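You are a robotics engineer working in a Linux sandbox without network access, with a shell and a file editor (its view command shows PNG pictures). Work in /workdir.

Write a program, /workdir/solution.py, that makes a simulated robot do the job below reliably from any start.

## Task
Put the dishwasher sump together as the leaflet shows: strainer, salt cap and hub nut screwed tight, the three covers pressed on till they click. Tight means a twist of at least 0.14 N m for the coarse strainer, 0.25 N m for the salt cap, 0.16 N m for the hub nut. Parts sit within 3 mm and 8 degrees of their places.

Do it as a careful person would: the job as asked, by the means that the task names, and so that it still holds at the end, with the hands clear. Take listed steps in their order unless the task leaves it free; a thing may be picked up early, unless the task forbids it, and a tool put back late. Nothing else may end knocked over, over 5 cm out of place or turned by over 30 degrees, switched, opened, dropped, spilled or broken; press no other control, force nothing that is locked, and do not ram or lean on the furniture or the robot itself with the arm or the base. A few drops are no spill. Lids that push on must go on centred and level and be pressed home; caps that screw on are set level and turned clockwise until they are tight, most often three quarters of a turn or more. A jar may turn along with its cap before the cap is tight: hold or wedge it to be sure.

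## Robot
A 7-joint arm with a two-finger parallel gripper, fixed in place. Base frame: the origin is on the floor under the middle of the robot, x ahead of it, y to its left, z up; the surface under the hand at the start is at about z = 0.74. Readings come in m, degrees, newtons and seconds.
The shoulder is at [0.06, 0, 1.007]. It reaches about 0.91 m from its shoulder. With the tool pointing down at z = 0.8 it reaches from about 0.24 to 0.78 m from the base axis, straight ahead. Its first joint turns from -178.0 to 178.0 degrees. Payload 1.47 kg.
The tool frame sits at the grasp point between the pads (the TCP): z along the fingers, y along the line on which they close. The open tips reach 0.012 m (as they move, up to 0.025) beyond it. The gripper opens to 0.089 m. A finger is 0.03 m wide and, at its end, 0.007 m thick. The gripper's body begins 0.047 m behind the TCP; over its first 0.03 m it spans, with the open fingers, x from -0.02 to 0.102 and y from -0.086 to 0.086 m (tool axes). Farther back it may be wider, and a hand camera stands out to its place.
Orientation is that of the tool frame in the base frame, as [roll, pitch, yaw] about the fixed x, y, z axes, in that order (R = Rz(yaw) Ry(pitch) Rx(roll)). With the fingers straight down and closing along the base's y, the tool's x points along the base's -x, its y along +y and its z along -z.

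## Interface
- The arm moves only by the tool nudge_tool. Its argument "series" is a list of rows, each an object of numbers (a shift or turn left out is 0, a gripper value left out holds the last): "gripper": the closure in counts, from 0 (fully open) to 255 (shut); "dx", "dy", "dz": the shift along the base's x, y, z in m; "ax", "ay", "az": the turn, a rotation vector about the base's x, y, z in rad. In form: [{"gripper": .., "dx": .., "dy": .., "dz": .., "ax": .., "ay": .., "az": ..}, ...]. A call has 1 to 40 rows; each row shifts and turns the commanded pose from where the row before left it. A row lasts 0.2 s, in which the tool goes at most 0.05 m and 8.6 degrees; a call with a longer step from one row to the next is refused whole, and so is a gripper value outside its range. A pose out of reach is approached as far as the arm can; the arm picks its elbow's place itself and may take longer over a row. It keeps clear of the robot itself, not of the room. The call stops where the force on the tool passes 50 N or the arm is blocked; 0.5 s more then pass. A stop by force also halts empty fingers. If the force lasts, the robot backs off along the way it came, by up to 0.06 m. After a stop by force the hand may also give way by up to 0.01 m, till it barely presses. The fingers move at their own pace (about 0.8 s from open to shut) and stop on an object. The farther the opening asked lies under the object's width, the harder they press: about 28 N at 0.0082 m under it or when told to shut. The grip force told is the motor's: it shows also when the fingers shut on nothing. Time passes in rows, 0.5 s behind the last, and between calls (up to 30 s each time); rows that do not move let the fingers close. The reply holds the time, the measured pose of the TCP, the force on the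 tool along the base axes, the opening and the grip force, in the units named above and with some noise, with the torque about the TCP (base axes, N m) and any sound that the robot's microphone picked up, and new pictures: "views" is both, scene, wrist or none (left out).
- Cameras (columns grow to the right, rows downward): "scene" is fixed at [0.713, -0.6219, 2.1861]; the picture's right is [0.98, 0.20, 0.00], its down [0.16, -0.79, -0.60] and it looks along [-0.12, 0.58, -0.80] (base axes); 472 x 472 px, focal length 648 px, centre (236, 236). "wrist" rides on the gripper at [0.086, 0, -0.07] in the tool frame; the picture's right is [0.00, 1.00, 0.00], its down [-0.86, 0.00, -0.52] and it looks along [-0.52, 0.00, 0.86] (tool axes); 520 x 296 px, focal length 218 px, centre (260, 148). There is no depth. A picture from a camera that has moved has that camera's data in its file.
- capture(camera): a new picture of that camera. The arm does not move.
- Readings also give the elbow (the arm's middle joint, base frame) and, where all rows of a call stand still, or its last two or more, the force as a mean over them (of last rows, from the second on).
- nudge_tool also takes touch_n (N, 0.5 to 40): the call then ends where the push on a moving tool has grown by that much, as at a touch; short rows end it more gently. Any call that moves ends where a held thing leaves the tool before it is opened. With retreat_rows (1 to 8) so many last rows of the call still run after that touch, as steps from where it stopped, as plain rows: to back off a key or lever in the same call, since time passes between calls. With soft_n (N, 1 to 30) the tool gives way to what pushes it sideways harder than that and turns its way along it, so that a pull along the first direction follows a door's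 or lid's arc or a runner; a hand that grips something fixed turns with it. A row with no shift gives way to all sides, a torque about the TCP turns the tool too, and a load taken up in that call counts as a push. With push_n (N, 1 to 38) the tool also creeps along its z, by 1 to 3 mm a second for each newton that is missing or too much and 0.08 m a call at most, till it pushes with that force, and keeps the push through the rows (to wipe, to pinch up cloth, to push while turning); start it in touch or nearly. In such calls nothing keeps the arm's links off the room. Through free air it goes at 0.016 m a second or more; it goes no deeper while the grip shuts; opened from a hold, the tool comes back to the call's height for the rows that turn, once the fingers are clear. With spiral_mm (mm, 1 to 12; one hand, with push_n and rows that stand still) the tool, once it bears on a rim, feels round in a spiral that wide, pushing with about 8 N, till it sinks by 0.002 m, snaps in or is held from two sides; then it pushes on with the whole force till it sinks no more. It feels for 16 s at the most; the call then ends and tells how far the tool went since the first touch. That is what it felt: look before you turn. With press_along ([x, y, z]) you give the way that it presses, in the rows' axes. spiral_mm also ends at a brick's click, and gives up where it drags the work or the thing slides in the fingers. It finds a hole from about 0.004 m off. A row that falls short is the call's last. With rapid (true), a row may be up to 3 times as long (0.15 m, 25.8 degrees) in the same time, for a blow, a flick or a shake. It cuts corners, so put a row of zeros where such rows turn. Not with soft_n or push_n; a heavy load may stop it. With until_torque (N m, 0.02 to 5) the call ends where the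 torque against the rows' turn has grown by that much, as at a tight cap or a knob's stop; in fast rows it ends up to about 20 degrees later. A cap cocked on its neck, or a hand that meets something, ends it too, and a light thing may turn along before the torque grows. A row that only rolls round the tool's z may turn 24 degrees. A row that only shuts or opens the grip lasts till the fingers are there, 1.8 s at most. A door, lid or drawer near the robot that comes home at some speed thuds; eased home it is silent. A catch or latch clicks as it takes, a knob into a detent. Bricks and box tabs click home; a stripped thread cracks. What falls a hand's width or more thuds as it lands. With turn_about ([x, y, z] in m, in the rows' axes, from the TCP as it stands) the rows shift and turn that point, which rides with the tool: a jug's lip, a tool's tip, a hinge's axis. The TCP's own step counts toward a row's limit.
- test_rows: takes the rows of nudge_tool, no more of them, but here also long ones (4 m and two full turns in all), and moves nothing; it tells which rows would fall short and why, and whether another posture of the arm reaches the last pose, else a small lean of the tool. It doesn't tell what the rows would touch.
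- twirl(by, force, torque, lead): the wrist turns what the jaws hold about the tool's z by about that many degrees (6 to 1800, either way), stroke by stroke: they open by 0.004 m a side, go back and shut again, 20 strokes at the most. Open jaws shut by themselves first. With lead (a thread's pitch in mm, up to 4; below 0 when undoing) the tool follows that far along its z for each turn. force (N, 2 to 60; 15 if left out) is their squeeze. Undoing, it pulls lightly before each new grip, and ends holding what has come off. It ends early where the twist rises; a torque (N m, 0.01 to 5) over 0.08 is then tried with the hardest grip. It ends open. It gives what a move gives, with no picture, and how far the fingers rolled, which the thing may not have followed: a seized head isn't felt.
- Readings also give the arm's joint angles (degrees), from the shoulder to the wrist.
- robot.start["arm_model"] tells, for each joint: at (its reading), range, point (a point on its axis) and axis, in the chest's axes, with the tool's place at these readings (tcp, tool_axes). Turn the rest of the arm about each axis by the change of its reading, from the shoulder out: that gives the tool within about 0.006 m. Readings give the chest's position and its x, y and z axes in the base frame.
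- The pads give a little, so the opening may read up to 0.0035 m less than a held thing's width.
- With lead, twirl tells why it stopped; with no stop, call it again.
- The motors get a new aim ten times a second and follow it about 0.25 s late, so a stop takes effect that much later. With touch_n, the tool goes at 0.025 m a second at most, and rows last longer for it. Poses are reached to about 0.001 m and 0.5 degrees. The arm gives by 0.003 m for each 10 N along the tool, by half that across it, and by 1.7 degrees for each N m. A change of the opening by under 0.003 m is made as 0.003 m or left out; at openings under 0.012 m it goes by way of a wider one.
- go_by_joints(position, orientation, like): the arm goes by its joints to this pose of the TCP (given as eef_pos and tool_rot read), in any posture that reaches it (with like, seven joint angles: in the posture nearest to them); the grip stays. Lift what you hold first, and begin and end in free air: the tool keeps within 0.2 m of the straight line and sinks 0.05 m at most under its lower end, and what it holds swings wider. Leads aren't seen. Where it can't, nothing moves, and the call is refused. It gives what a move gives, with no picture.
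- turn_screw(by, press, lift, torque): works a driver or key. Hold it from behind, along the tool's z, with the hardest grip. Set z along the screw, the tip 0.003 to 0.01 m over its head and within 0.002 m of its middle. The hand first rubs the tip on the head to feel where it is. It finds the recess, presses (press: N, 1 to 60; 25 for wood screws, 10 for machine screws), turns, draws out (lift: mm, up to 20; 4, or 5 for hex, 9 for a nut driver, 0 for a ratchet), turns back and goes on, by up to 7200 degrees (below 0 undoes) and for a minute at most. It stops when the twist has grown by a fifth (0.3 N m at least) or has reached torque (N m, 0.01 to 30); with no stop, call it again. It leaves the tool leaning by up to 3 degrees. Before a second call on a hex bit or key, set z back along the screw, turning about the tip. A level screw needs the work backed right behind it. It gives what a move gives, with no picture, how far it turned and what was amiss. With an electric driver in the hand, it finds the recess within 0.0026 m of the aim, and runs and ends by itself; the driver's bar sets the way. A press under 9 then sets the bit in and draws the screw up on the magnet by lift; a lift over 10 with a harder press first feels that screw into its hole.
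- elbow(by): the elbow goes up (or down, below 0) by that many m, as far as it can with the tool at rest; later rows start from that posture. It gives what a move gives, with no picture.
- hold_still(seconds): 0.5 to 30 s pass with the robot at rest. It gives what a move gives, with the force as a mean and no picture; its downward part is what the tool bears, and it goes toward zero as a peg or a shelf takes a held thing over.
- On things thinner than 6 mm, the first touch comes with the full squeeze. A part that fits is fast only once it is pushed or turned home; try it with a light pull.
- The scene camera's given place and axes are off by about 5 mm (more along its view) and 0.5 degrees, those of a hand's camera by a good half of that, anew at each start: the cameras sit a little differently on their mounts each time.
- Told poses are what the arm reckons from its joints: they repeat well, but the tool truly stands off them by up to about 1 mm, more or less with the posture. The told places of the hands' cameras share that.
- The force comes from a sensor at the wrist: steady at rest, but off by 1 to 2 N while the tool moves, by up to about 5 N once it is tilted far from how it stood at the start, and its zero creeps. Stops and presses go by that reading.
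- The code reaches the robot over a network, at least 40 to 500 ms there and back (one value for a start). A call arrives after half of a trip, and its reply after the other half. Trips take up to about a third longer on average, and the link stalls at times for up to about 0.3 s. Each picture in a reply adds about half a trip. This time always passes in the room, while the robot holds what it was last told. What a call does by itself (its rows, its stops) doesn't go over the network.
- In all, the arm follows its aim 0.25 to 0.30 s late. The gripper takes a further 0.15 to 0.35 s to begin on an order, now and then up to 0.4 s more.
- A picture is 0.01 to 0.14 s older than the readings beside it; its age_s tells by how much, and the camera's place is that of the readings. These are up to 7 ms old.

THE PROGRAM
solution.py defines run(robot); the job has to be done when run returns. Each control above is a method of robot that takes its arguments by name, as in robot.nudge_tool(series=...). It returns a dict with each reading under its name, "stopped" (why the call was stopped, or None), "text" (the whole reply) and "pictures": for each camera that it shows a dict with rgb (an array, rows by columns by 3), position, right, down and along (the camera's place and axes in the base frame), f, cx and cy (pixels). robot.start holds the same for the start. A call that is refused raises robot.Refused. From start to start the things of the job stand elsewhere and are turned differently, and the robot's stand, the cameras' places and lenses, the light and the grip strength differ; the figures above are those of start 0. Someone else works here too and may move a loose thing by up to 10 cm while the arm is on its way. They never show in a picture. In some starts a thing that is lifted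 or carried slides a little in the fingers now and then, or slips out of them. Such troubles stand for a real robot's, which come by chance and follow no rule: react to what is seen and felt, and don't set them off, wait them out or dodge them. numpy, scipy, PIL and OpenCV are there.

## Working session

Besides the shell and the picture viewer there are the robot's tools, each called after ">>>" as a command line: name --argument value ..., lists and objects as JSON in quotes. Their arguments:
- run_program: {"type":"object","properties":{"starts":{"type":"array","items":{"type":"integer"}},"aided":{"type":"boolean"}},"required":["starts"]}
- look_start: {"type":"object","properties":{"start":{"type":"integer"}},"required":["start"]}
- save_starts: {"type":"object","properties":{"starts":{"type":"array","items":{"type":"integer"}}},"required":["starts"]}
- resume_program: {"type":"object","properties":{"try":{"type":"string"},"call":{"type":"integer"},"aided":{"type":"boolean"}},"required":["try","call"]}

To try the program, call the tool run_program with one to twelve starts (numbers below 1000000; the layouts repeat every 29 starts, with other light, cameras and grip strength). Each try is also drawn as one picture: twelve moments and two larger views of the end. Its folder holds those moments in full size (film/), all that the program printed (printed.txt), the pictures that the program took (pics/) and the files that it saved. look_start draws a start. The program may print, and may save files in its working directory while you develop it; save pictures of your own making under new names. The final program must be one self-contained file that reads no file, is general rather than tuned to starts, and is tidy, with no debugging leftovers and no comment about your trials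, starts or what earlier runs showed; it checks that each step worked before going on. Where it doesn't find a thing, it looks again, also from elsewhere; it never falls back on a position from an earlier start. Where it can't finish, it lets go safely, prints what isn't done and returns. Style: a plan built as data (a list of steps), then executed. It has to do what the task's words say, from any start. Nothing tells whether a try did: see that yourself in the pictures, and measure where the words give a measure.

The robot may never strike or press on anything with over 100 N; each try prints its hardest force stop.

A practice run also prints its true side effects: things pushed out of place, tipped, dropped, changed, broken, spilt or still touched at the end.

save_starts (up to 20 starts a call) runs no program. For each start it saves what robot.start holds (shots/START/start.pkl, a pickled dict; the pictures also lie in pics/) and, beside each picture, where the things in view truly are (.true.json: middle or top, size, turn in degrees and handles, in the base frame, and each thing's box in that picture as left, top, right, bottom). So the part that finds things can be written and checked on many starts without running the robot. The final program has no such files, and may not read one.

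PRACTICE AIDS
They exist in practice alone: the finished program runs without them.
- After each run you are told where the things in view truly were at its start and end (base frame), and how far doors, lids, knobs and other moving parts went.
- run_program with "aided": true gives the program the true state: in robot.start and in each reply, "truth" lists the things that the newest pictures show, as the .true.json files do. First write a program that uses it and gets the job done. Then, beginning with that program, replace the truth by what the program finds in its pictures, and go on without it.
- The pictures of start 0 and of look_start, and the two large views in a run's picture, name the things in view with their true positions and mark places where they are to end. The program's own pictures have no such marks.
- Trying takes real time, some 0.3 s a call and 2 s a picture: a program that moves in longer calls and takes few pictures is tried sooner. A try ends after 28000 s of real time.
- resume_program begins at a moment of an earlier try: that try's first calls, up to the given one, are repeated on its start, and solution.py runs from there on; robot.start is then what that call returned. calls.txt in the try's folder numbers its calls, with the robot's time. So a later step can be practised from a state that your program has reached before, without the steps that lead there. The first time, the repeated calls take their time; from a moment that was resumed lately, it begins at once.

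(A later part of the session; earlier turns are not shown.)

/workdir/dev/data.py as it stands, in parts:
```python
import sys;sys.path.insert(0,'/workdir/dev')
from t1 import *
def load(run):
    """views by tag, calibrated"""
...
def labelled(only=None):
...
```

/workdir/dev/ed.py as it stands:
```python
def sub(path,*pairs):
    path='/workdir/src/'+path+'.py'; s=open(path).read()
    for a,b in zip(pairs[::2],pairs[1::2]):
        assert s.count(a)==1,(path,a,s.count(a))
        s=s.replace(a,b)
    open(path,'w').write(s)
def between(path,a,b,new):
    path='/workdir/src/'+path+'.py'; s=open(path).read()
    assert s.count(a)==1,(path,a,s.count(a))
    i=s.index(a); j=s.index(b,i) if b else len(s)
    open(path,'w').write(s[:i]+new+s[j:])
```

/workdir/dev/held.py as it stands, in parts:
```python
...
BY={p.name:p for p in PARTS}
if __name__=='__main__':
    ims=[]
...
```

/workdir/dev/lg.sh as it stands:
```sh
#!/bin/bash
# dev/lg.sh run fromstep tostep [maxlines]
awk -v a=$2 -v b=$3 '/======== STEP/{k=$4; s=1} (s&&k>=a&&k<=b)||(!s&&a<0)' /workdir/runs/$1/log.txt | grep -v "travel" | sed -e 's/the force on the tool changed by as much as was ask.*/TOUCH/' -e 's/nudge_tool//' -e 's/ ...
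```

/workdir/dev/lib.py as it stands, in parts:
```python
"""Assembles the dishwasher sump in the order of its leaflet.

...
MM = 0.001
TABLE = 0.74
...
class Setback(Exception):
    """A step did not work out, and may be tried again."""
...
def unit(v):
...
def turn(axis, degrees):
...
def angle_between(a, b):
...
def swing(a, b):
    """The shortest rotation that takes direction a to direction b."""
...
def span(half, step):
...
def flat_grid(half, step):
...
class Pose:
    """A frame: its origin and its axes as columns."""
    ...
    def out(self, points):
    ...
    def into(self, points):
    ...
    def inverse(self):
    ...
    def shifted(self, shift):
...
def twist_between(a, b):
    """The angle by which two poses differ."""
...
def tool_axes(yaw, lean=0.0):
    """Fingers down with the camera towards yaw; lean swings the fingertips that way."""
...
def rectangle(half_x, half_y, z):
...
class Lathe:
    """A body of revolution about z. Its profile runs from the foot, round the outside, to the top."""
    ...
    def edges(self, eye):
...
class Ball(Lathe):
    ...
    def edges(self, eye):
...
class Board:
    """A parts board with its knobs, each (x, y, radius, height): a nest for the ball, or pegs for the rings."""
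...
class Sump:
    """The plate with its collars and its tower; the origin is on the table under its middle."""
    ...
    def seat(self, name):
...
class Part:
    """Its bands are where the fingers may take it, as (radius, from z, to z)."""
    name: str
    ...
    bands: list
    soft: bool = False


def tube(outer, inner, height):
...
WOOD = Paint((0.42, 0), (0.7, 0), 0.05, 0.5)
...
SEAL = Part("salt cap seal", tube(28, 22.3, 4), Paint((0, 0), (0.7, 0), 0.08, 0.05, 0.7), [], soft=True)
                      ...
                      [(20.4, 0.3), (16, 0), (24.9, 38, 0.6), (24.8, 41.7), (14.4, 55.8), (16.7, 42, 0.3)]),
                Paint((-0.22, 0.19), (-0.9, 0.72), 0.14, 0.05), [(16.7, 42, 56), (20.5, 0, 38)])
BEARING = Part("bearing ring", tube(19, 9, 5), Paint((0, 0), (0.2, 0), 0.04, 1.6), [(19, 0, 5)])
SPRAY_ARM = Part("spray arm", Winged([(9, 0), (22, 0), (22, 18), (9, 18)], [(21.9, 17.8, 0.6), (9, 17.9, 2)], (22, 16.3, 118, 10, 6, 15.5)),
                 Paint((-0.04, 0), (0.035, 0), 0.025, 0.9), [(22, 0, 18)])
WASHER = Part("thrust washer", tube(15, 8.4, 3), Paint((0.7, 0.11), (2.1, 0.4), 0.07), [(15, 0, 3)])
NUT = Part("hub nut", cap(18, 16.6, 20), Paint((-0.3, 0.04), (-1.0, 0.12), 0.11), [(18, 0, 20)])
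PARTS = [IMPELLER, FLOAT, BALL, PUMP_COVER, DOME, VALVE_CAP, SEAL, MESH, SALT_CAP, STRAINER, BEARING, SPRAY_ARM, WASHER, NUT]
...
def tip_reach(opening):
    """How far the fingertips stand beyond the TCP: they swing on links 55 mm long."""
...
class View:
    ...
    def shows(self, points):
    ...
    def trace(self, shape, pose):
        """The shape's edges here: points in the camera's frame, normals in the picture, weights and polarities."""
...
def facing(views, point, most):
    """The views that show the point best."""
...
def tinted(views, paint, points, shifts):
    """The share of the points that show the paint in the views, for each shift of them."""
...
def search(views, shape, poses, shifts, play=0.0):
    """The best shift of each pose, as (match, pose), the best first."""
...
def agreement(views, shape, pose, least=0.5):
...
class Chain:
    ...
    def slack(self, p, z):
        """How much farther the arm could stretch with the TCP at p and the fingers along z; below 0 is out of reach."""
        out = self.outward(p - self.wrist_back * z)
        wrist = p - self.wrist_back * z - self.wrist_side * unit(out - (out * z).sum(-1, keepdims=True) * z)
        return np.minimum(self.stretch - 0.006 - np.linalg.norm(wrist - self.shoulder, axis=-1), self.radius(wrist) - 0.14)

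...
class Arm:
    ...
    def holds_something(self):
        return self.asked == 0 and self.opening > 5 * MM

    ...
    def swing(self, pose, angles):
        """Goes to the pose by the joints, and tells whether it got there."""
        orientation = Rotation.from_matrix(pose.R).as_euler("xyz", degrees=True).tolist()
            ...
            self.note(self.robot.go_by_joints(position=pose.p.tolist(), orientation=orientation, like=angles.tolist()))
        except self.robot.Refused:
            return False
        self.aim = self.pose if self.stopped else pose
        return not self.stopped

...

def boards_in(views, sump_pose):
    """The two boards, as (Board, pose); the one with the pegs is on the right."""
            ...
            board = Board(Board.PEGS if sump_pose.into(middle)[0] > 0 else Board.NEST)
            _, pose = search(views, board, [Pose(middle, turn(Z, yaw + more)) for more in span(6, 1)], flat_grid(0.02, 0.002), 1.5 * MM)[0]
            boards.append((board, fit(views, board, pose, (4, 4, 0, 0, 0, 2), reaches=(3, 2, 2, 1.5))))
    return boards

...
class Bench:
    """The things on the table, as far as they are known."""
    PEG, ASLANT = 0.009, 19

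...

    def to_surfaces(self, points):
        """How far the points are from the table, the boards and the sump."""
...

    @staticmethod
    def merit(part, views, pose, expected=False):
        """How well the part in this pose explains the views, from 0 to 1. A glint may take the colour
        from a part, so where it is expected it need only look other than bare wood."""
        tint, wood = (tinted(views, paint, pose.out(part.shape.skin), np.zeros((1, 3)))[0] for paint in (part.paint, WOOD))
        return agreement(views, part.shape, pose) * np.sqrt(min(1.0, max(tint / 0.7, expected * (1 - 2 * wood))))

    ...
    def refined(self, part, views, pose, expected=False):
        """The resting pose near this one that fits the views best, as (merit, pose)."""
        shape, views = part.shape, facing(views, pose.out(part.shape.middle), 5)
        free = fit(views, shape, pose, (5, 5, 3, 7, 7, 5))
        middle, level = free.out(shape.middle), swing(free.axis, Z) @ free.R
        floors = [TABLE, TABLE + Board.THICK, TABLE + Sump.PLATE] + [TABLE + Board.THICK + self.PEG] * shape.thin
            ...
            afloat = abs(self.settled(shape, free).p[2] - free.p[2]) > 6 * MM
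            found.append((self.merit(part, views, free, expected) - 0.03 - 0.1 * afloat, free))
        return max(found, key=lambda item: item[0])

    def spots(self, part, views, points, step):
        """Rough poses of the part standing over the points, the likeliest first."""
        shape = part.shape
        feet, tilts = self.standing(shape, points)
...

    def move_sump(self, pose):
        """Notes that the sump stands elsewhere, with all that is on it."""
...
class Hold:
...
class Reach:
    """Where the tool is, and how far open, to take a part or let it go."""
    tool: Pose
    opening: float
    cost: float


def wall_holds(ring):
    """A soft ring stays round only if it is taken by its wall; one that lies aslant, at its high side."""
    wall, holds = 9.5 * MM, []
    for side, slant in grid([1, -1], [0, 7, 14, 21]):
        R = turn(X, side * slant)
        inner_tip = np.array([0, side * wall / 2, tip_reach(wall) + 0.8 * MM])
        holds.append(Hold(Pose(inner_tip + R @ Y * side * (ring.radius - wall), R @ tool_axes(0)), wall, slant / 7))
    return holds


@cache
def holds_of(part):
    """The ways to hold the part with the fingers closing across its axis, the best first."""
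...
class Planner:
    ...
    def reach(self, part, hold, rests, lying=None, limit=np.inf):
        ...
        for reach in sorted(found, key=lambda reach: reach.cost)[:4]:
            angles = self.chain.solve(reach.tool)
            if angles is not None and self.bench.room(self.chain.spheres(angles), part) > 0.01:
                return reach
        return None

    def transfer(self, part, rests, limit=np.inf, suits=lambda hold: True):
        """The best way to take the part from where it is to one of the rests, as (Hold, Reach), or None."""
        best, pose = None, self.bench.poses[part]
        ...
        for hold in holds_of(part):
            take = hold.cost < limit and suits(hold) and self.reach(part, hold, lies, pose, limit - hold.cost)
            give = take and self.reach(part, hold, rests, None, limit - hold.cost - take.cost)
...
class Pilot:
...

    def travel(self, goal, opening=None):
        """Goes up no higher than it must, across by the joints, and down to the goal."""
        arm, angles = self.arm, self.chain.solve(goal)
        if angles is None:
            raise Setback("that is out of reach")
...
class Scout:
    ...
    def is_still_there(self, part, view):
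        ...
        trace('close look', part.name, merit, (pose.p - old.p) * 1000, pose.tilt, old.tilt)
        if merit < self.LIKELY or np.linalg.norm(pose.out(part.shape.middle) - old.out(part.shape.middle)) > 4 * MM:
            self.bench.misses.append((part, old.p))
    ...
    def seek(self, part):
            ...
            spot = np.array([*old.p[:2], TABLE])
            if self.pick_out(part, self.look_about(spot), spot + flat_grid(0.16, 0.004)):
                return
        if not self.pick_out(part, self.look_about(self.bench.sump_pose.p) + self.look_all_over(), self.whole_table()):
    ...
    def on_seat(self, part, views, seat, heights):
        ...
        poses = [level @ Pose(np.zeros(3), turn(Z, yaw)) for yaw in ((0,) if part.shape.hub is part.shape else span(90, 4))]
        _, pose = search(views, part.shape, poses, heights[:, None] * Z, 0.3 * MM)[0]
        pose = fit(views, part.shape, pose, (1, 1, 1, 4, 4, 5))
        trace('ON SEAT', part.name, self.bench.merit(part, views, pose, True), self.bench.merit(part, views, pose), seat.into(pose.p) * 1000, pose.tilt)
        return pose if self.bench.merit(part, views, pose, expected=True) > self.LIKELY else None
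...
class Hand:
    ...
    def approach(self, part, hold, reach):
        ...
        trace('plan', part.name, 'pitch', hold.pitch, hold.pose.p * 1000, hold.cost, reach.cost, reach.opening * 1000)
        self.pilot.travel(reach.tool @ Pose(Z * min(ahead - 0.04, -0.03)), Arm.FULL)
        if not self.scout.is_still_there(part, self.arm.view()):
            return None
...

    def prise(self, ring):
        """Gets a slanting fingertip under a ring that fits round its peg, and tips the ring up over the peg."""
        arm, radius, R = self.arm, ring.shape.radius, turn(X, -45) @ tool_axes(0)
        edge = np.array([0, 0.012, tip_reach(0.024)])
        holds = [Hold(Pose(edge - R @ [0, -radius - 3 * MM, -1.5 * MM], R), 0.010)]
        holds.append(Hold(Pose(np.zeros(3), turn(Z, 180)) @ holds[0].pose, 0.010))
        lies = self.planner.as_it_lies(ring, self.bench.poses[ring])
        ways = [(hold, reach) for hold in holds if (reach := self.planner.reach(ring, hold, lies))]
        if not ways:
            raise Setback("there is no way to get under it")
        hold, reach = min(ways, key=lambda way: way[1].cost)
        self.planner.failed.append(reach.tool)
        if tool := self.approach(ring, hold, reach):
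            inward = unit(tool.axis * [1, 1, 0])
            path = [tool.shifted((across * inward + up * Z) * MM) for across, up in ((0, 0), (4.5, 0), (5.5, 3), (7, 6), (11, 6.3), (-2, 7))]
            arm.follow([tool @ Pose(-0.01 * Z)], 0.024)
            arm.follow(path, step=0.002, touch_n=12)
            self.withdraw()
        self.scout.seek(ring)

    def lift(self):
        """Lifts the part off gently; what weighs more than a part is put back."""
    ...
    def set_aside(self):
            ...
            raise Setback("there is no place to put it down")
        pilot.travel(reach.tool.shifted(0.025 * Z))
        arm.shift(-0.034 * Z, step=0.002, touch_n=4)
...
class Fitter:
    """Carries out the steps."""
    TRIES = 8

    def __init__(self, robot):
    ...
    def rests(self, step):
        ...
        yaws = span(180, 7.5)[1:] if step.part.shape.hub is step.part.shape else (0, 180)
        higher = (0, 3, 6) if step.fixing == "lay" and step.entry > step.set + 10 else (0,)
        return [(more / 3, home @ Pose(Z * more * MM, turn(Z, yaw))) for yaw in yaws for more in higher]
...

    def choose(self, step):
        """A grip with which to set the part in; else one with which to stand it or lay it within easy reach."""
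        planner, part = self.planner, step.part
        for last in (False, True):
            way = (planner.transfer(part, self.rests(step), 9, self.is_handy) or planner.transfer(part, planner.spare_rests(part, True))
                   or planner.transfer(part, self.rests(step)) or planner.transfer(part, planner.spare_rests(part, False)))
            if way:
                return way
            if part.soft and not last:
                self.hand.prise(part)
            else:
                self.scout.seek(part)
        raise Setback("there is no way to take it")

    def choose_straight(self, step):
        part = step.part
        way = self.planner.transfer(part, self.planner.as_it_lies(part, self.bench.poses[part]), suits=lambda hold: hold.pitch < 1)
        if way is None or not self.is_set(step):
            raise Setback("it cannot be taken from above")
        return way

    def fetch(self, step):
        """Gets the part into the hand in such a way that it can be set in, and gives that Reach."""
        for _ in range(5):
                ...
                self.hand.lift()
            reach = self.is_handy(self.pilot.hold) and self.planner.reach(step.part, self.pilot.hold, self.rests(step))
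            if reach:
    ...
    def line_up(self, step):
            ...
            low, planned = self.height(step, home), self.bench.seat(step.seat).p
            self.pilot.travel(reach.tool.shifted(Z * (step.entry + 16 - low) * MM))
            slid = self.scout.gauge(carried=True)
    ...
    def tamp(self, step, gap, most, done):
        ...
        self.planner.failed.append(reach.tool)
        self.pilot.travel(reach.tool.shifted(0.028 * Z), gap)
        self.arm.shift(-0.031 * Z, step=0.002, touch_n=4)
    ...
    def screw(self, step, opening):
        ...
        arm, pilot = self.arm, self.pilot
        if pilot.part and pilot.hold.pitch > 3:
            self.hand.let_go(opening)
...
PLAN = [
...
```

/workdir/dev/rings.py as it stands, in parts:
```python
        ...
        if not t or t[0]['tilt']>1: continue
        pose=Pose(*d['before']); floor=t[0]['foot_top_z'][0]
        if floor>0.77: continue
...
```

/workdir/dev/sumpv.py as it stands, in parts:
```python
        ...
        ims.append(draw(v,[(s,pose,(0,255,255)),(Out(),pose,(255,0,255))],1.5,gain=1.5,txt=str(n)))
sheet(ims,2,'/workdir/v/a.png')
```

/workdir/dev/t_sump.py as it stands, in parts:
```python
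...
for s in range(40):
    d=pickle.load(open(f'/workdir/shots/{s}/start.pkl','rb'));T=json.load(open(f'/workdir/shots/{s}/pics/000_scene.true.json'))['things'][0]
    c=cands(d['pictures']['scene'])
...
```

```bash
cd /workdir && cat > /tmp/e.py <<'EOF'
import sys;sys.path.insert(0,'/workdir/dev')
from ed import *
sub('e_arm','''        return np.minimum(self.stretch - 0.006 - np.linalg.norm(wrist - self.shoulder, axis=-1), self.radius(wrist) - 0.14)''',
'''        away = np.linalg.norm(wrist - self.shoulder, axis=-1)
        return np.minimum(self.stretch - 0.006 - away, np.minimum(away - 0.17, self.radius(wrist) - 0.14))''',
'''        """How much farther the arm could stretch with the TCP at p and the fingers along z; below 0 is out of reach."""''',
'''        """How much farther the arm could stretch or fold with the TCP at p and the fingers along z; below 0 is out of reach."""''',
'''        return self.asked == 0 and self.opening > 5 * MM''','''        return self.asked == 0 and self.opening > 5 * MM and self.grip > 8''',
'''        """Goes to the pose by the joints, and tells whether it got there."""''','''        """Goes to the pose by the joints, in stages if need be, and tells whether it got there."""''',
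'''        except self.robot.Refused:
            return False
''','''        except self.robot.Refused:
            half = (self.joints + angles) / 2
            return np.abs(angles - half).max() > 12 and self.swing(self.chain.forward(half)[0], half) and self.swing(pose, angles)
''')
sub('h_grips','''    """Where the tool is, and how far open, to take a part or let it go."""
    tool: Pose
    opening: float
    cost: float
''','''    """Where the tool is, how far open and at which joint angles, to take a part or let it go."""
    tool: Pose
    opening: float
    cost: float
    angles: np.ndarray = None
''',
'''            angles = self.chain.solve(reach.tool)
            if angles is not None and self.bench.room(self.chain.spheres(angles), part) > 0.01:
                return reach
''','''            reach.angles = self.chain.solve(reach.tool)
            if reach.angles is not None and self.bench.room(self.chain.spheres(reach.angles), part) > 0.01:
                if all(self.chain.solve(near, reach.angles, plain=False) is not None for near in (reach.tool @ Pose(-0.07 * Z), reach.tool.shifted(0.06 * Z))):
                    return reach
''')
sub('i_pilot','''    def travel(self, goal, opening=None):
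        """Goes up no higher than it must, across by the joints, and down to the goal."""
        arm, angles = self.arm, self.chain.solve(goal)
''','''    def travel(self, goal, opening=None, like=None):
        """Goes up no higher than it must, across by the joints, and down to the goal, in a posture like the given one."""
        arm, angles = self.arm, self.chain.solve(goal, like, plain=like is None)
''')
sub('k_job','''-0.03)), Arm.FULL)
        if not self.scout''','''-0.03)), Arm.FULL, reach.angles)
        if not self.scout''',
'pilot.travel(reach.tool.shifted(0.025 * Z))','pilot.travel(reach.tool.shifted(0.025 * Z), like=reach.angles)',
'(step.entry + 16 - low) * MM))','(step.entry + 16 - low) * MM), like=reach.angles)',
'self.pilot.travel(reach.tool.shifted(0.028 * Z), gap)','self.pilot.travel(reach.tool.shifted(0.028 * Z), gap, reach.angles)')
# seated look
sub('c_parts','''    """Its bands are where the fingers may take it, as (radius, from z, to z)."""''','''    """Its bands are where the fingers may take it, as (radius, from z, to z). Sunk is what shows of it on its seat."""''',
'''    soft: bool = False
''','''    soft: bool = False
    sunk: Lathe = None
''',
'''[(16.7, 42, 56), (20.5, 0, 38)])''','''[(16.7, 42, 56), (20.5, 0, 38)],
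                sunk=Lathe([(0, 0), (25, 0), (25, 42), (16.7, 42), (16.7, 56), (0, 56)], [(24.8, 41.7), (14.4, 55.8), (16.7, 42, 0.3)], skin_from=38))''')
sub('g_world','PEG, ASLANT = 0.009, 19','PEG, ASLANT = 0.009, 18',
'''    def to_surfaces(self, points):''','''    def is_at_a_seat(self, pose):
        return pose.tilt < 9 and any(np.hypot(*self.seat(name).into(pose.p)[:2]) < 4 * MM for name in Sump.SEATS)

    def off_peg(self, pose):
        """The level way from the seal's peg to the pose."""
        ways = [(pose.p - place.out([*Board.PEGS[0][:2], 0] * np.array(MM))) * [1, 1, 0] for board, place in self.boards if len(board.knobs) > 1]
        return ways[0] if ways else X

    def is_round_peg(self, pose):
        return np.linalg.norm(self.off_peg(pose)) < 0.012 and pose.tilt < 12

    def showing(self, part, pose):
        return part.sunk if part.sunk and self.is_at_a_seat(pose) else part.shape

    def to_surfaces(self, points):''',
'''    @staticmethod
    def merit(part, views, pose, expected=False):''','''    def merit(self, part, views, pose, expected=False):''',
'''        tint, wood = (tinted(views, paint, pose.out(part.shape.skin), np.zeros((1, 3)))[0] for paint in (part.paint, WOOD))
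        return agreement(views, part.shape, pose) *''','''        shape = self.showing(part, pose)
        tint, wood = (tinted(views, paint, pose.out(shape.skin), np.zeros((1, 3)))[0] for paint in (part.paint, WOOD))
        return agreement(views, shape, pose) *''',
'''        shape, views = part.shape, facing(views, pose.out(part.shape.middle), 5)
        free = fit(views, shape, pose, (5, 5, 3, 7, 7, 5))
''','''        shape, views = self.showing(part, pose), facing(views, pose.out(part.shape.middle), 5)
        if expected and self.is_at_a_seat(pose):
            pose = fit(views, shape, pose, (2, 2, 1, 3, 3, 5))
            return self.merit(part, views, pose, expected), pose
        free = fit(views, shape, pose, (5, 5, 3, 7, 7, 5))
''',
'''            found.append((self.merit(part, views, free, expected) - 0.03 - 0.1 * afloat, free))
        return max(found, key=lambda item: item[0])
''','''            found.append((self.merit(part, views, free, expected) - 0.03 - 0.1 * afloat, free))
        merit, pose = max(found, key=lambda item: item[0])
        if part.soft and 12 <= pose.tilt < 25 and np.linalg.norm(self.off_peg(pose)) < 0.03:
            pose = self.settled(shape, Pose(pose.p, turn(unit(np.cross(Z, pose.axis)), self.ASLANT - pose.tilt) @ pose.R))
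        return merit, pose
''')
between('g_world','    def move_sump(self, pose):',None,'''    def carry(self, old, new, half):
        """Notes that the parts on a plate of this size have gone along with it."""
        self.poses.update({part: new @ old.inverse() @ pose for part, pose in self.poses.items() if (np.abs(old.into(pose.p)[:2]) < half).all()})

    def move_sump(self, pose):
        self.carry(self.sump_pose, pose, Sump.HALF)
        self.sump_pose = pose

    def follow_boards(self, views):
        """Notes where the views show a board to have been pushed to."""
        for k, (board, old) in enumerate(self.boards):
            near = [view for view in views if view.shows(old.out(board.edges(old.p)[:, :3])).mean() > 0.5]
            if near:
                pose = board_near(near, board, old)
                #DEV trace('board', agreement(near, board, old), agreement(near, board, pose), (pose.p - old.p) * 1000, twist_between(pose, old))
                if agreement(near, board, pose) > agreement(near, board, old) + 0.1:
                    self.carry(old, pose, Board.HALF)
                    self.boards[k] = board, pose
''')
sub('f_bench','''def boards_in(views, sump_pose):''','''def board_near(views, board, rough):
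    poses = [rough @ Pose(np.zeros(3), turn(Z, yaw)) for yaw in span(8, 1)]
    _, pose = search(views, board, poses, flat_grid(0.03, 0.002), 1.5 * MM)[0]
    return fit(views, board, pose, (4, 4, 0, 0, 0, 2), reaches=(3, 2, 2, 1.5))


def boards_in(views, sump_pose):''',
'''            _, pose = search(views, board, [Pose(middle, turn(Z, yaw + more)) for more in span(6, 1)], flat_grid(0.02, 0.002), 1.5 * MM)[0]
            boards.append((board, fit(views, board, pose, (4, 4, 0, 0, 0, 2), reaches=(3, 2, 2, 1.5))))
''','''            boards.append((board, board_near(views, board, Pose(middle, turn(Z, yaw)))))
''')
sub('j_scout','''np.linalg.norm(pose.out(part.shape.middle) - old.out(part.shape.middle)) > 4 * MM:''','''np.linalg.norm((pose.out(part.shape.middle) - old.out(part.shape.middle)) * [1, 1, 0.6]) > 4 * MM:''',
'''            if self.pick_out(part, self.look_about(spot), spot + flat_grid(0.16, 0.004)):
''','''            views = self.look_about(spot)
            self.bench.follow_boards(views)
            if self.pick_out(part, views, spot + flat_grid(0.16, 0.004)):
''',
'''        _, pose = search(views, part.shape, poses, heights[:, None] * Z, 0.3 * MM)[0]
        pose = fit(views, part.shape, pose, (1, 1, 1, 4, 4, 5))
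''','''        shape = self.bench.showing(part, level)
        _, pose = search(views, shape, poses, heights[:, None] * Z, 0.3 * MM)[0]
        pose = fit(views, shape, pose, (1, 1, 1, 4, 4, 5))
''')
between('k_job','    def prise(self, ring):','    def lift(self):','''    def prise(self, ring):
        """Gets a slanting fingertip under a ring that fits round its peg, and tips the ring over the peg, the way that it has begun to go."""
        arm, radius, R = self.arm, ring.shape.radius, turn(X, -45) @ tool_axes(0)
        edge, off = np.array([0, 0.012, tip_reach(0.024)]), self.bench.off_peg(self.bench.poses[ring]) / (2 * MM)
        holds = [Hold(Pose(edge - R @ [0, -radius - 3 * MM, -1.8 * MM], R), 0.010)]
        holds.append(Hold(Pose(np.zeros(3), turn(Z, 180)) @ holds[0].pose, 0.010))
        lies = [(off @ off - np.linalg.norm(off) * off @ pose.R[:, 1], pose) for _, pose in self.planner.as_it_lies(ring, self.bench.poses[ring])]
        ways = [(hold, reach) for hold in holds if (reach := self.planner.reach(ring, hold, lies))]
        if not ways:
            raise Setback("there is no way to get under it")
        hold, reach = min(ways, key=lambda way: way[1].cost)
        if tool := self.approach(ring, hold, reach):
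            self.planner.failed.append(reach.tool)
            inward = unit(tool.axis * [1, 1, 0])
            path = [tool.shifted((across * inward + up * Z) * MM) for across, up in ((0, 0), (7, 0), (8, 3.3), (9.5, 6.3), (17, 6.8), (-2, 7.5))]
            arm.follow([tool @ Pose(-0.01 * Z)], 0.024)
            arm.follow(path, step=0.002, touch_n=12)
            self.withdraw()
        self.scout.seek(ring)

''')
between('k_job','    @staticmethod\n    def is_handy(hold):','    def fetch(self, step):','''    def choose(self, step):
        """A grip with which to set the part in and fasten it; else one with which to stand it or lay it within easy reach."""
        planner, part, rests = self.planner, step.part, self.rests(step)
        for _ in range(4):
            if part.soft and self.bench.is_round_peg(self.bench.poses[part]):
                self.hand.prise(part)
                continue
            way = (step.lead and planner.transfer(part, rests, 3, self.STRAIGHT)
                   or planner.transfer(part, rests, 9, self.HANDY) or planner.transfer(part, planner.spare_rests(part, True))
                   or planner.transfer(part, rests) or planner.transfer(part, planner.spare_rests(part, False)))
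            if way:
                return way
            self.scout.seek(part)
        raise Setback("there is no way to take it")

    def choose_straight(self, step):
        part = step.part
        way = self.planner.transfer(part, self.planner.as_it_lies(part, self.bench.poses[part]), pitch=self.STRAIGHT)
        if way is None or not self.is_set(step):
            raise Setback("it cannot be taken from above")
        return way

''')
sub('k_job','    TRIES = 8\n','    TRIES, STRAIGHT, HANDY = 8, 3, 50\n','self.is_handy(self.pilot.hold) and','self.pilot.hold.pitch < self.HANDY and','pilot.hold.pitch > 3:','pilot.hold.pitch > self.STRAIGHT:')
sub('h_grips','limit=np.inf, suits=lambda hold: True):','limit=np.inf, pitch=np.inf):','and suits(hold) and','and hold.pitch < pitch and',
'"""The best way to take the part from where it is to one of the rests, as (Hold, Reach), or None."""','"""The best way to take the part to one of the rests, under a cost and a pitch, as (Hold, Reach); or None."""')
EOF
python /tmp/e.py && python dev/build.py dev/rec.py && cat > dev/t_plan.py <<'EOF'
import sys;sys.path.insert(0,'/workdir/dev')
from data import *
import time
from multiprocessing import Pool
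F=pickle.load(open('/workdir/dev/furn.pkl','rb'))
def one(k):
  for run,L,T,opt,V,p,P in labelled([k]):
    class R: start=L[0]
    f=Fitter(R); b=f.bench; fu=[Pose(*a) for a in F[run]]; b.sump_pose=p; b.leaflet=fu[2]
    b.boards=[(Board(Board.PEGS if p.into(q.p)[0]>0 else Board.NEST),q) for q in fu[:2]]
    t0=time.time(); s=run[4:]; b.poses={q:P[q.name] for q in PARTS}; pl=f.planner
    for st in PLAN:
        part=st.part
        if part is not SEAL and (len(sys.argv)<3 or sys.argv[2] in part.name):
            r=pl.transfer(part,f.rests(st),9,50); tag=''
            if not r: r=pl.transfer(part,pl.spare_rests(part,True)); tag='U'
            if not r: r=pl.transfer(part,f.rests(st)); tag='R'
            if not r: r=pl.transfer(part,pl.spare_rests(part,False)); tag='L'
            if r is None or tag or r[0].cost+r[1].cost>3: s+=f" {part.name.split()[-1][:4]}:"+('NONE' if r is None else f"{tag}{r[0].pitch:.0f}/{r[0].cost+r[1].cost:.1f}")
        b.poses[part]=b.seat(st.seat).shifted(Z*st.rest*MM)
    return s
ks=[r.split('start')[1] for r in F] if len(sys.argv)<2 or sys.argv[1]=='all' else sys.argv[1].split(',')
with Pool(4) as P_:
    for s in P_.map(one,ks): print(s)
EOF
nproc; time python dev/t_plan.py
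```

```text
2
start10
start2
start30 cap:45/4.9 arm:45/5.6
start34 arm:R52/7.5
start36 stra:L98/4.8
start37 floa:L112/5.1 arm:R45/11.2
start41 stra:L128/6.0 arm:38/4.8
start42
start47 stra:45/3.7
start49
start54
start57 arm:38/4.3 nut:45/5.5
real	3m12.367s
user	6m16.306s
sys	0m2.216s
```

```bash
cd /workdir && cat > dev/t_far.py <<'EOF'
import sys;sys.path.insert(0,'/workdir/dev')
from off import *
import json
def world(s):
    d=pickle.load(open(f'/workdir/shots/{s}/start.pkl','rb'))
    T=json.load(open(f'/workdir/shots/{s}/pics/000_scene.true.json')); T={t['name']:t for t in (T if isinstance(T,list) else T['things'])}
    class R: start=d
    f=Fitter(R); b=f.bench; flat=lambda t,z=TABLE:Pose(np.array([*t['centre'][:2],z]),turn(Z,t['yaw']))
    b.sump_pose=p=flat(T['dishwasher sump']); b.leaflet=p@Pose(0.2*Y)
    b.boards=[(Board(Board.PEGS if p.into(q.p)[0]>0 else Board.NEST),q) for q in [flat(t) for n,t in T.items() if 'board' in n]]
    t=T['spray arm']; c=np.array(t['centre']); sh=SPRAY_ARM.shape
    ps=[Pose(c-R@sh.middle,R) for R in (turn(turn(Z,az)@X,t['tilt'])@turn(Z,t['yaw']) for az in range(0,360,10))]
    b.poses[SPRAY_ARM]=min(ps,key=lambda q:abs(b.settled(sh,q).p[2]-q.p[2]))
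    for part in (WASHER,NUT):
        if part.name in T: b.poses[part]=flat(T[part.name],T[part.name]['foot_top_z'][0])
    return f,T
if __name__=='__main__':
    ims=[]
    for s in map(int,sys.argv[1].split(',')):
        f,T=world(s); pl=f.planner; st=PLAN[11]; part=st.part
        r=pl.transfer(part,f.rests(st),9,50); tag=''
        if not r: r=pl.transfer(part,pl.spare_rests(part,True)); tag='U'
        if not r: r=pl.transfer(part,f.rests(st)); tag='R'
        q=f.bench.poses[part]
        print(s,'NONE' if r is None else f"{tag}{r[0].pitch:.0f}/{r[0].cost+r[1].cost:.1f} skew {90-angle_between(r[1].tool.R[:,1],q.R[:,0]):.0f}")
        im=np.full((300,300,3),255,np.uint8); uv=lambda P:np.round(np.column_stack([150-(P[:,1]-q.p[1])*600,110-(P[:,0]-q.p[0])*600])).astype(np.int32)
        for bd,po in f.bench.boards: cv2.polylines(im,[uv(po.out(rectangle(*Board.HALF,0)))],True,(0,120,200),1)
        for pa,po in f.bench.poses.items():
            for u in uv(po.out(pa.shape.hull)): cv2.circle(im,tuple(u),0,(0,0,0),-1)
        cv2.line(im,*map(tuple,uv(np.array([q.p,f.arm.chain.shoulder]))),(255,0,0),1); cv2.putText(im,str(s),(4,14),0,.5,(0,0,255)); ims.append(im)
    sheet(ims,4,'/workdir/v/a.png')
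EOF
time python dev/t_far.py 17,24,22,8,12,15,28,1
```

```text
17 R45/11.6 skew -30
24 R45/16.2 skew -45Traceback (most recent call last):
  File "/workdir/dev/t_far.py", line 20, in <module>
    f,T=world(s); pl=f.planner; st=PLAN[11]; part=st.part
        ~~~~~^^^
  File "/workdir/dev/t_far.py", line 13, in world
    b.poses[SPRAY_ARM]=min(ps,key=lambda q:abs(b.settled(sh,q).p[2]-q.p[2]))
                       ~~~^^^^^^^^^^^^^^^^^^^^^^^^^^^^^^^^^^^^^^^^^^^^^^^^^^
  File "/workdir/dev/t_far.py", line 13, in <lambda>
    b.poses[SPRAY_ARM]=min(ps,key=lambda q:abs(b.settled(sh,q).p[2]-q.p[2]))
                                               ~~~~~~~~~^^^^^^
  File "/workdir/dev/lib.py", line 905, in settled
    return pose.shifted(Z * (self.ground(hull) - hull[:, 2]).max())
                             ~~~~~~~~~~~^^^^^^
  File "/workdir/dev/lib.py", line 890, in ground
    return TABLE + np.maximum(Board.THICK * (np.abs(self.off_board(points)).sum(-1) == 0), Sump.PLATE * self.on_plate(points))
                                                    ~~~~~~~~~~~~~~^^^^^^^^
  File "/workdir/dev/lib.py", line 884, in off_board
    return np.take_along_axis(np.array(ways), np.linalg.norm(ways, axis=-1).argmin(0)[None, ..., None], 0)[0]
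           ~~~~~~~~~~~~~~~~~~^^^^^^^^^^^^^^^^^^^^^^^^^^^^^^^^^^^^^^^^^^^^^^^^^^^^^^^^^^^^^^^^^^^^^^^^^^^^^
    return arr[_make_along_axis_idx(arr_shape, indices, axis)]
               ~~~~~~~~~~~~~~~~~~~~^^^^^^^^^^^^^^^^^^^^^^^^^^
    raise ValueError(
        "`indices` and `arr` must have the same number of dimensions")
ValueError: `indices` and `arr` must have the same number of dimensions

real	0m2.763s
user	0m2.864s
sys	0m0.074s
```

```bash
cd /workdir && python - <<'EOF'
import json
for s in (22,17):
    T=json.load(open(f'/workdir/shots/{s}/pics/000_scene.true.json')); T=T if isinstance(T,list) else T['things']
    print([(t['name'],t['centre'],t['yaw']) for t in T if t['size'][0]>0.2])
EOF
```

```text
[('dishwasher sump', [0.519, 0.422, 0.811], -48.0), ('spray arm', [0.882, 0.119, 0.749], -118.0)]
[('dishwasher sump', [0.545, 0.26, 0.811], -45.0), ('spray arm', [0.914, 0.02, 0.761], 122.0), ('spray arm board', [0.759, 0.031, 0.752], -45.0)]
```

```bash
cd /workdir && python dev/resume.py 027_start30 6 7
```

```text
call 133
```

>>> resume_program --try "027_start30" --call 133 --aided true

```text
start 30: the program ran to its end; ended at 535 s after 118 calls; force stops 0; side effects: none; picture: runs/028_start30/film.png
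truly, at the start (base frame, m): dishwasher sump middle [0.614, 0.269, 0.811], turned -47.0 degrees; valve ball middle [0.46, 0.552, 0.762], turned -20.0 degrees; pump impeller middle [0.396, 0.259, 0.758], turned 139.0 degrees; mesh filter middle [0.468, 0.14, 0.759], turned -3.0 degrees; salt cap seal middle [0.713, 0.014, 0.763], turned -48.0 degrees; bearing ring middle [0.768, -0.047, 0.763], turned -48.0 degrees; spray arm middle [0.838, -0.129, 0.761], turned 59.0 degrees; thrust washer middle [0.839, 0.016, 0.762], turned -48.0 degrees; valve cap middle [0.325, 0.501, 0.766], turned -45.0 degrees; pump cover middle [0.378, 0.448, 0.767], turned -45.0 degrees; coarse strainer middle [0.477, 0.438, 0.78], turned -138.0 degrees; float dome middle [0.235, 0.513, 0.76], turned -145.0 degrees; salt cap middle [0.908, 0.067, 0.763], turned 69.0 degrees; hub nut middle [0.857, 0.189, 0.762], turned -137.0 degrees
truly, at the end (base frame, m): dishwasher sump middle [0.614, 0.269, 0.811], turned -47.0 degrees; mesh filter middle [0.468, 0.14, 0.759], turned -3.0 degrees; flood float middle [0.726, 0.237, 0.789], turned 1.0 degrees; salt cap seal middle [0.645, 0.162, 0.78], turned -103.0 degrees; bearing ring middle [0.769, -0.046, 0.763], turned -48.0 degrees; spray arm middle [0.838, -0.128, 0.761], turned 59.0 degrees; thrust washer middle [0.839, 0.018, 0.762], turned -48.0 degrees; pump cover middle [0.572, 0.23, 0.794], turned -69.0 degrees; coarse strainer middle [0.477, 0.438, 0.78], turned -138.0 degrees; float dome middle [0.727, 0.237, 0.798], turned 166.0 degrees; salt cap middle [0.909, 0.068, 0.763], turned 69.0 degrees; hub nut middle [0.858, 0.19, 0.762], turned -137.0 degrees; spray arm board middle [0.834, 0.024, 0.752], turned -48.0 degrees; sump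 leaflet middle [0.807, 0.465, 0.873], turned -39.0 degrees; sump parts board middle [0.381, 0.445, 0.748], turned -45.0 degrees
salt cap seal: the fingers did not close on it
salt cap seal: the fingers did not close on it
salt cap seal: the fingers did not close on it
salt cap seal: the fingers did not close on it
salt cap seal: the fingers did not close on it
salt cap seal: the fingers did not close on it
salt cap seal: the fingers did not close on it
```

```bash
cd /workdir && dev/lg.sh 028_start30 6 6 40 | cut -c1-150; python dev/truths.py 028_start30 "salt cap seal" | head -12
```

```text
[0] ======== STEP 6 salt cap seal clock 299.10
[0] plan salt cap seal pitch 45.00 [0. -11.2 45.6] 0.00 0.48 24.00
[3] close look salt cap seal 0.63 [-0.1 0. 0.1] 0.00 0.00
[12] board 0.50 0.64 [1.1 0.5 -0.] 0.52
[12] seen salt cap seal 0.82 [713.4 24.6 760.7] 18.00
[12] plan salt cap seal pitch 14.00 [0. -22.7 30.1] 2.00 0.48 23.50
[14] close look salt cap seal 0.72 [0.8 -0.2 -0.] 18.00 18.00
[17] gripped [-0.4 0.3 0.7] 0.00 9.50 22.00 [-0.1 0.7 -0.3]
[17] SETBACK salt cap seal the fingers did not close on it
[20] plan salt cap seal pitch 14.00 [0. -22.7 30.1] 2.00 1.55 23.50
[23] close look salt cap seal 0.71 [1.3 2. -0.] 18.00 18.00
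[26] gripped [-1.4 0.7 2.4] 0.00 9.50 22.60 [-0.5 0.5 1.8]
[26] SETBACK salt cap seal the fingers did not close on it
[29] plan salt cap seal pitch 45.00 [0. -11.2 45.6] 0.00 2.02 24.00
[32] close look salt cap seal 0.40 [-1.3 2.7 -3.1] 9.46 11.97
[41] board 0.58 0.60 [0.2 0.4 -0.] 0.18
[41] seen salt cap seal 0.81 [709.4 36.9 760.6] 18.00
[41] plan salt cap seal pitch 7.00 [0. 23.1 27.9] 1.00 1.38 23.50
[43] close look salt cap seal 0.66 [0.2 0.4 -0.] 18.00 18.00
[46] gripped [-0. 0.2 -0.1] 0.00 9.50 22.50 [-0.4 0.8 -0.1]
[46] SETBACK salt cap seal the fingers did not close on it
[49] plan salt cap seal pitch 7.00 [0. -23.1 27.9] 1.00 1.90 16.50
[52] close look salt cap seal 0.31 [-1.6 0.2 0.] 18.00 18.00
[57] board 0.62 0.64 [0.3 0.3 -0.] 0.15
[57] seen salt cap seal 0.63 [711.6 32.4 760.6] 18.00
[57] plan salt cap seal pitch 14.00 [0. -22.7 30.1] 2.00 1.34 23.50
[59] close look salt cap seal 0.65 [0.5 0.2 0.] 18.00 18.00
[62] gripped [0.5 0. 0.5] 0.00 9.50 21.90 [-0.2 0.5 -0.3]
[62] SETBACK salt cap seal the fingers did not close on it
[65] plan salt cap seal pitch 14.00 [0. -22.7 30.1] 2.00 3.30 23.50
[68] close look salt cap seal 0.71 [-0.6 -0.8 0.] 18.00 18.00
[71] gripped [-0.9 0.3 0.9] 0.00 9.50 22.20 [-0.5 0.2 1.2]
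[71] SETBACK salt cap seal the fingers did not close on it
[74] plan salt cap seal pitch 14.00 [0. -22.7 30.1] 2.00 4.17 23.50
[77] close look salt cap seal 0.65 [0.4 1.6 0.] 18.00 18.00
[80] gripped [-0.1 0. 0.4] 0.00 9.50 21.70 [-0.1 0.4 0.8]
[80] SETBACK salt cap seal the fingers did not close on it
[83] plan salt cap seal pitch 14.00 [0. -22.7 30.1] 2.00 5.34 23.50
[86] close look salt cap seal 0.72 [1.1 -0.2 -0.] 18.00 18.00
[89] gripped [-0.4 -0.5 0.2] 0.00 9.50 20.70 [-0.6 0.6 -0.6]
0 299.1 salt cap seal [0.713, 0.014, 0.763] -48.0 0 [0.761, 0.765]
5 313.2 salt cap seal [0.716, 0.026, 0.763] -49.0 17 [0.75, 0.776]
17 336.7 salt cap seal [0.717, 0.028, 0.764] -50.0 9 [0.756, 0.772]
18 338.6 salt cap seal [0.717, 0.028, 0.763] -50.0 14 [0.752, 0.774]
19 340.3 salt cap seal [0.717, 0.028, 0.762] -49.0 18 [0.748, 0.776]
26 353.4 salt cap seal [0.71, 0.038, 0.767] -24.0 8 [0.76, 0.773]
27 355.2 salt cap seal [0.712, 0.038, 0.766] -26.0 0 [0.764, 0.768]
28 356.7 salt cap seal [0.712, 0.038, 0.762] -25.0 17 [0.749, 0.775]
46 399.1 salt cap seal [0.713, 0.037, 0.764] -23.0 23 [0.747, 0.782]
47 400.9 salt cap seal [0.714, 0.034, 0.763] -29.0 19 [0.748, 0.778]
48 402.5 salt cap seal [0.714, 0.033, 0.762] -30.0 17 [0.749, 0.775]
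62 430.9 salt cap seal [0.713, 0.034, 0.764] -28.0 8 [0.757, 0.771]
```

```bash
cd /workdir && python dev/pics.py 028_start30 12-17 3.5 3 195,130,325,260
```

```text
3
```

View /workdir/v/a.png

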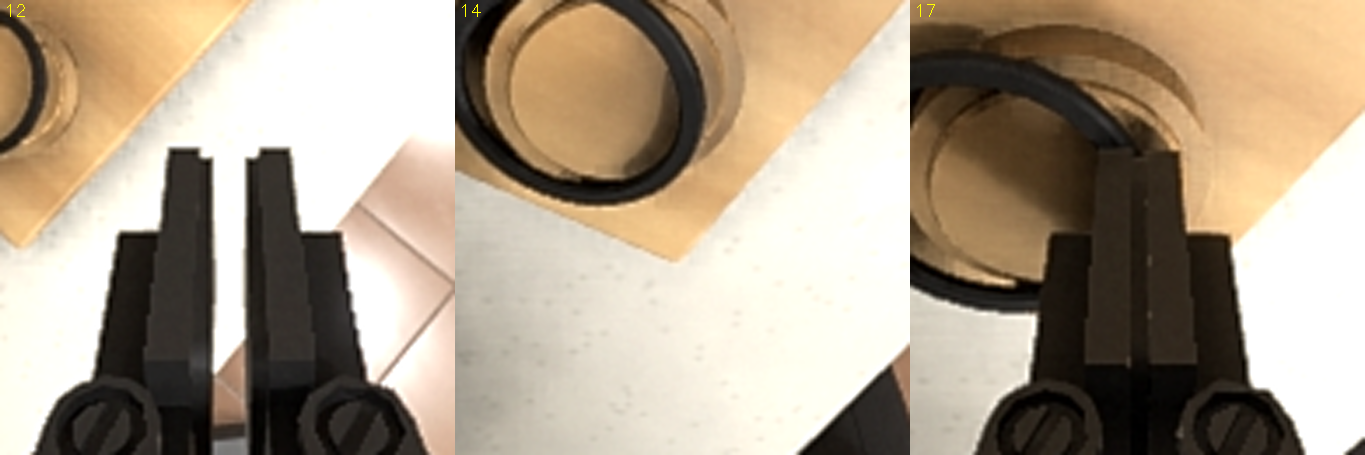

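```bash
cd /workdir && cat > /tmp/e.py <<'EOF'
import sys;sys.path.insert(0,'/workdir/dev')
from ed import *
between('h_grips','def wall_holds(ring):','@cache','''def wall_holds(ring):
    """A soft ring stays round only if it is taken by its wall; one that lies aslant, well down over its high side."""
    wall, holds = 9.5 * MM, []
    for side in (1, -1):
        for slant, depth, cost in ((0, -0.8, 0), (10, 0.5, 2), (14, 1.5, 0.5), (18, 1.5, 0), (18, 0.5, 2.5)):
            R = turn(X, side * slant)
            inner_tip = np.array([0, side * wall / 2, tip_reach(wall) - depth * MM])
            holds.append(Hold(Pose(inner_tip + R @ Y * side * (ring.radius - wall), R @ tool_axes(0)), wall, cost))
    return holds


''')
sub('k_job','''        higher = (0, 3, 6) if step.fixing == "lay" and step.entry > step.set + 10 else (0,)''','''        higher = (0, 3, 6) if step.part.soft or step.fixing == "lay" and step.entry > step.set + 10 else (0,)''')
EOF
python /tmp/e.py; python dev/resume.py 027_start30 6 7
```

```text
call 133
```

>>> resume_program --try "027_start30" --call 133 --aided true

```text
start 30: the program ran to its end; ended at 416 s after 61 calls; force stops 0; side effects: none; picture: runs/029_start30/film.png
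truly, at the start (base frame, m): dishwasher sump middle [0.614, 0.269, 0.811], turned -47.0 degrees; valve ball middle [0.46, 0.552, 0.762], turned -20.0 degrees; pump impeller middle [0.396, 0.259, 0.758], turned 139.0 degrees; mesh filter middle [0.468, 0.14, 0.759], turned -3.0 degrees; salt cap seal middle [0.713, 0.014, 0.763], turned -48.0 degrees; bearing ring middle [0.768, -0.047, 0.763], turned -48.0 degrees; spray arm middle [0.838, -0.129, 0.761], turned 59.0 degrees; thrust washer middle [0.839, 0.016, 0.762], turned -48.0 degrees; valve cap middle [0.325, 0.501, 0.766], turned -45.0 degrees; pump cover middle [0.378, 0.448, 0.767], turned -45.0 degrees; coarse strainer middle [0.477, 0.438, 0.78], turned -138.0 degrees; float dome middle [0.235, 0.513, 0.76], turned -145.0 degrees; salt cap middle [0.908, 0.067, 0.763], turned 69.0 degrees; hub nut middle [0.857, 0.189, 0.762], turned -137.0 degrees
truly, at the end (base frame, m): dishwasher sump middle [0.615, 0.269, 0.811], turned -47.0 degrees; mesh filter middle [0.468, 0.14, 0.759], turned -3.0 degrees; flood float middle [0.726, 0.237, 0.789], turned 1.0 degrees; salt cap seal middle [0.644, 0.163, 0.79], turned -47.0 degrees; bearing ring middle [0.769, -0.046, 0.763], turned -48.0 degrees; spray arm middle [0.839, -0.129, 0.761], turned 59.0 degrees; thrust washer middle [0.84, 0.017, 0.762], turned -48.0 degrees; valve cap middle [0.59, 0.383, 0.792], turned -68.0 degrees; pump cover middle [0.572, 0.23, 0.794], turned -69.0 degrees; coarse strainer middle [0.477, 0.438, 0.78], turned -138.0 degrees; float dome middle [0.727, 0.237, 0.798], turned 166.0 degrees; salt cap middle [0.909, 0.067, 0.763], turned 69.0 degrees; hub nut middle [0.858, 0.19, 0.762], turned -137.0 degrees; spray arm board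 middle [0.834, 0.023, 0.752], turned -48.0 degrees; sump leaflet middle [0.807, 0.465, 0.873], turned -39.0 degrees
salt cap seal: it is not home
```

```bash
cd /workdir && dev/lg.sh 029_start30 6 6 30 | cut -c1-150; python dev/truths.py 029_start30 "salt cap seal" 2>&1| head -8
```

```text
[0] ======== STEP 6 salt cap seal clock 299.10
[0] plan salt cap seal pitch 45.00 [0. -11.2 45.6] 0.00 0.48 24.00
[3] close look salt cap seal 0.61 [-0.3 0.4 0.] 0.00 0.00
[12] board 0.53 0.60 [0.5 0.3 -0.] 0.64
[12] seen salt cap seal 0.78 [713.9 26.8 760.6] 18.00
[12] plan salt cap seal pitch 18.00 [0. -22.3 29.1] 0 1.45 23.50
[14] close look salt cap seal 0.71 [0.6 -0.1 0.] 18.00 18.00
[17] gripped [0.5 -0.3 0.] 9.70 9.50 27.70 [-0.4 0.2 0.]
[17] gauge salt cap seal 0.58 [0.4 -0.4 -0.2] [8.2 0.6 -0.] 
[18] lifted True [0.2 0.2 -0.]
[21] gauge salt cap seal 0.26 [0.2 0.1 1.] [0. 1. -0.] 0.61 [11.4 -0. -1.8] [-0.3 8.6 3.6] SLID
[21] sump now 0.59 [-1.1 1.9 0.] 0.37
[24] gauge salt cap seal 0.59 [0.2 -0.2 -0.1] [-0.7 0.2 0.] 0.56 [0.4 -0.1 -0.1] [-0. 0.4 1.8] 
[24] sump now 0.59 [-0.1 0.2 0.] 0.04
[26] {'touch_n': 4} -> [642. 134.9 819.1] F [0.2, 0.7, 0.4] Tz 0.02 w 5.20 26.40 [] row 4: TOUCH
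[26] down salt cap seal 17.42 [0.2 0.2] [0.2 0.7 0.4]
[32] {'touch_n': 4} -> [645.6 162.8 819.7] F [0.3, -0.6, 1.1] Tz 0.01 w 46.10 0.80 [] row 10: TOUCH
[33] push -0.30 [-0.1 0.2 3.5] []
[34] push -0.60 [-3.3 -1. 7.2] []
[35] push -0.80 [-2.5 -1.3 9.7] []
[36] push -1.10 [-1.8 -1.4 11.8] []
[37] push -1.60 [-3.1 -2.5 15.] []
[38] push -1.90 [-2.7 -3. 17.4] []
[39] {} -> [644.8 162.9 819.8] F [1.11, 0.9, 2.86] Tz 0.00 w 45.20 0.10 [] row 3: the held thing left the tool; the commanded pose is 
[41] sump now 0.71 [1.1 -1.2 0.] -0.32
[41] ON SEAT salt cap seal 0.49 0.40 [0.5 -0.1 6.7] 5.24
[45] ON SEAT salt cap seal 0.55 0.55 [-0. -1. 11.] 3.30
[45] SETBACK salt cap seal it is not home
[54] {'touch_n': 4} -> [645.3 162.4 805.1] F [-0.4, 0.4, 0.2] Tz 0.01 w 46.10 0.40 [] row 17: TOUCH
[57] sump now 0.73 [-0.8 0.2 0.] -0.03
0 299.1 salt cap seal [0.713, 0.014, 0.763] -48.0 0 [0.761, 0.765]
5 314.7 salt cap seal [0.716, 0.028, 0.762] -48.0 18 [0.748, 0.776]
17 337.8 salt cap seal [0.716, 0.027, 0.764] -49.0 9 [0.756, 0.772]
18 340.1 salt cap seal [0.724, 0.028, 0.778] -66.0 13 [0.769, 0.787]
19 341.7 salt cap seal [0.724, 0.028, 0.852] -67.0 13 [0.843, 0.861]
20 343.1 salt cap seal [0.655, 0.164, 0.857] -54.0 9 [0.849, 0.866]
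21 344.7 salt cap seal [0.655, 0.164, 0.811] -54.0 9 [0.803, 0.82]
22 346.4 salt cap seal [0.655, 0.164, 0.843] -55.0 9 [0.834, 0.851]
```

```bash
cd /workdir && dev/lg.sh 029_start30 6 6 60 | tail -n +31 | cut -c1-150; python dev/truths.py 029_start30 "salt cap seal" 23 70 2>&1| head -30; python dev/pics.py 029_start30 24-61 3 4 195,100,325,230
```

```text
[57] ON SEAT salt cap seal 0.51 0.48 [-0.3 0.2 3.9] 2.70
[61] ON SEAT salt cap seal 0.59 0.59 [0.2 -1.1 2.7] 3.24
23 347.6 salt cap seal [0.643, 0.165, 0.841] -49.0 2 [0.838, 0.844]
24 348.9 salt cap seal [0.643, 0.165, 0.81] -49.0 2 [0.807, 0.813]
25 350.9 salt cap seal [0.643, 0.165, 0.798] -49.0 2 [0.795, 0.8]
26 352.3 salt cap seal [0.643, 0.165, 0.795] -49.0 2 [0.793, 0.798]
27 354.0 salt cap seal [0.644, 0.164, 0.79] -50.0 23 [0.777, 0.804]
32 363.7 salt cap seal [0.643, 0.164, 0.796] -47.0 1 [0.793, 0.798]
33 365.0 salt cap seal [0.642, 0.164, 0.796] -46.0 1 [0.793, 0.799]
34 366.3 salt cap seal [0.642, 0.164, 0.795] -46.0 2 [0.792, 0.799]
36 369.0 salt cap seal [0.642, 0.164, 0.795] -46.0 3 [0.791, 0.799]
37 370.3 salt cap seal [0.642, 0.164, 0.795] -46.0 4 [0.79, 0.799]
38 372.2 salt cap seal [0.642, 0.164, 0.794] -46.0 5 [0.789, 0.799]
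39 373.9 salt cap seal [0.642, 0.164, 0.795] -46.0 4 [0.79, 0.8]
40 375.6 salt cap seal [0.643, 0.163, 0.79] -47.0 23 [0.774, 0.806]
54 402.6 salt cap seal [0.643, 0.163, 0.79] -46.0 23 [0.775, 0.806]
55 403.9 salt cap seal [0.644, 0.163, 0.79] -46.0 23 [0.775, 0.806]
56 405.6 salt cap seal [0.644, 0.163, 0.79] -47.0 21 [0.774, 0.806]
12
```

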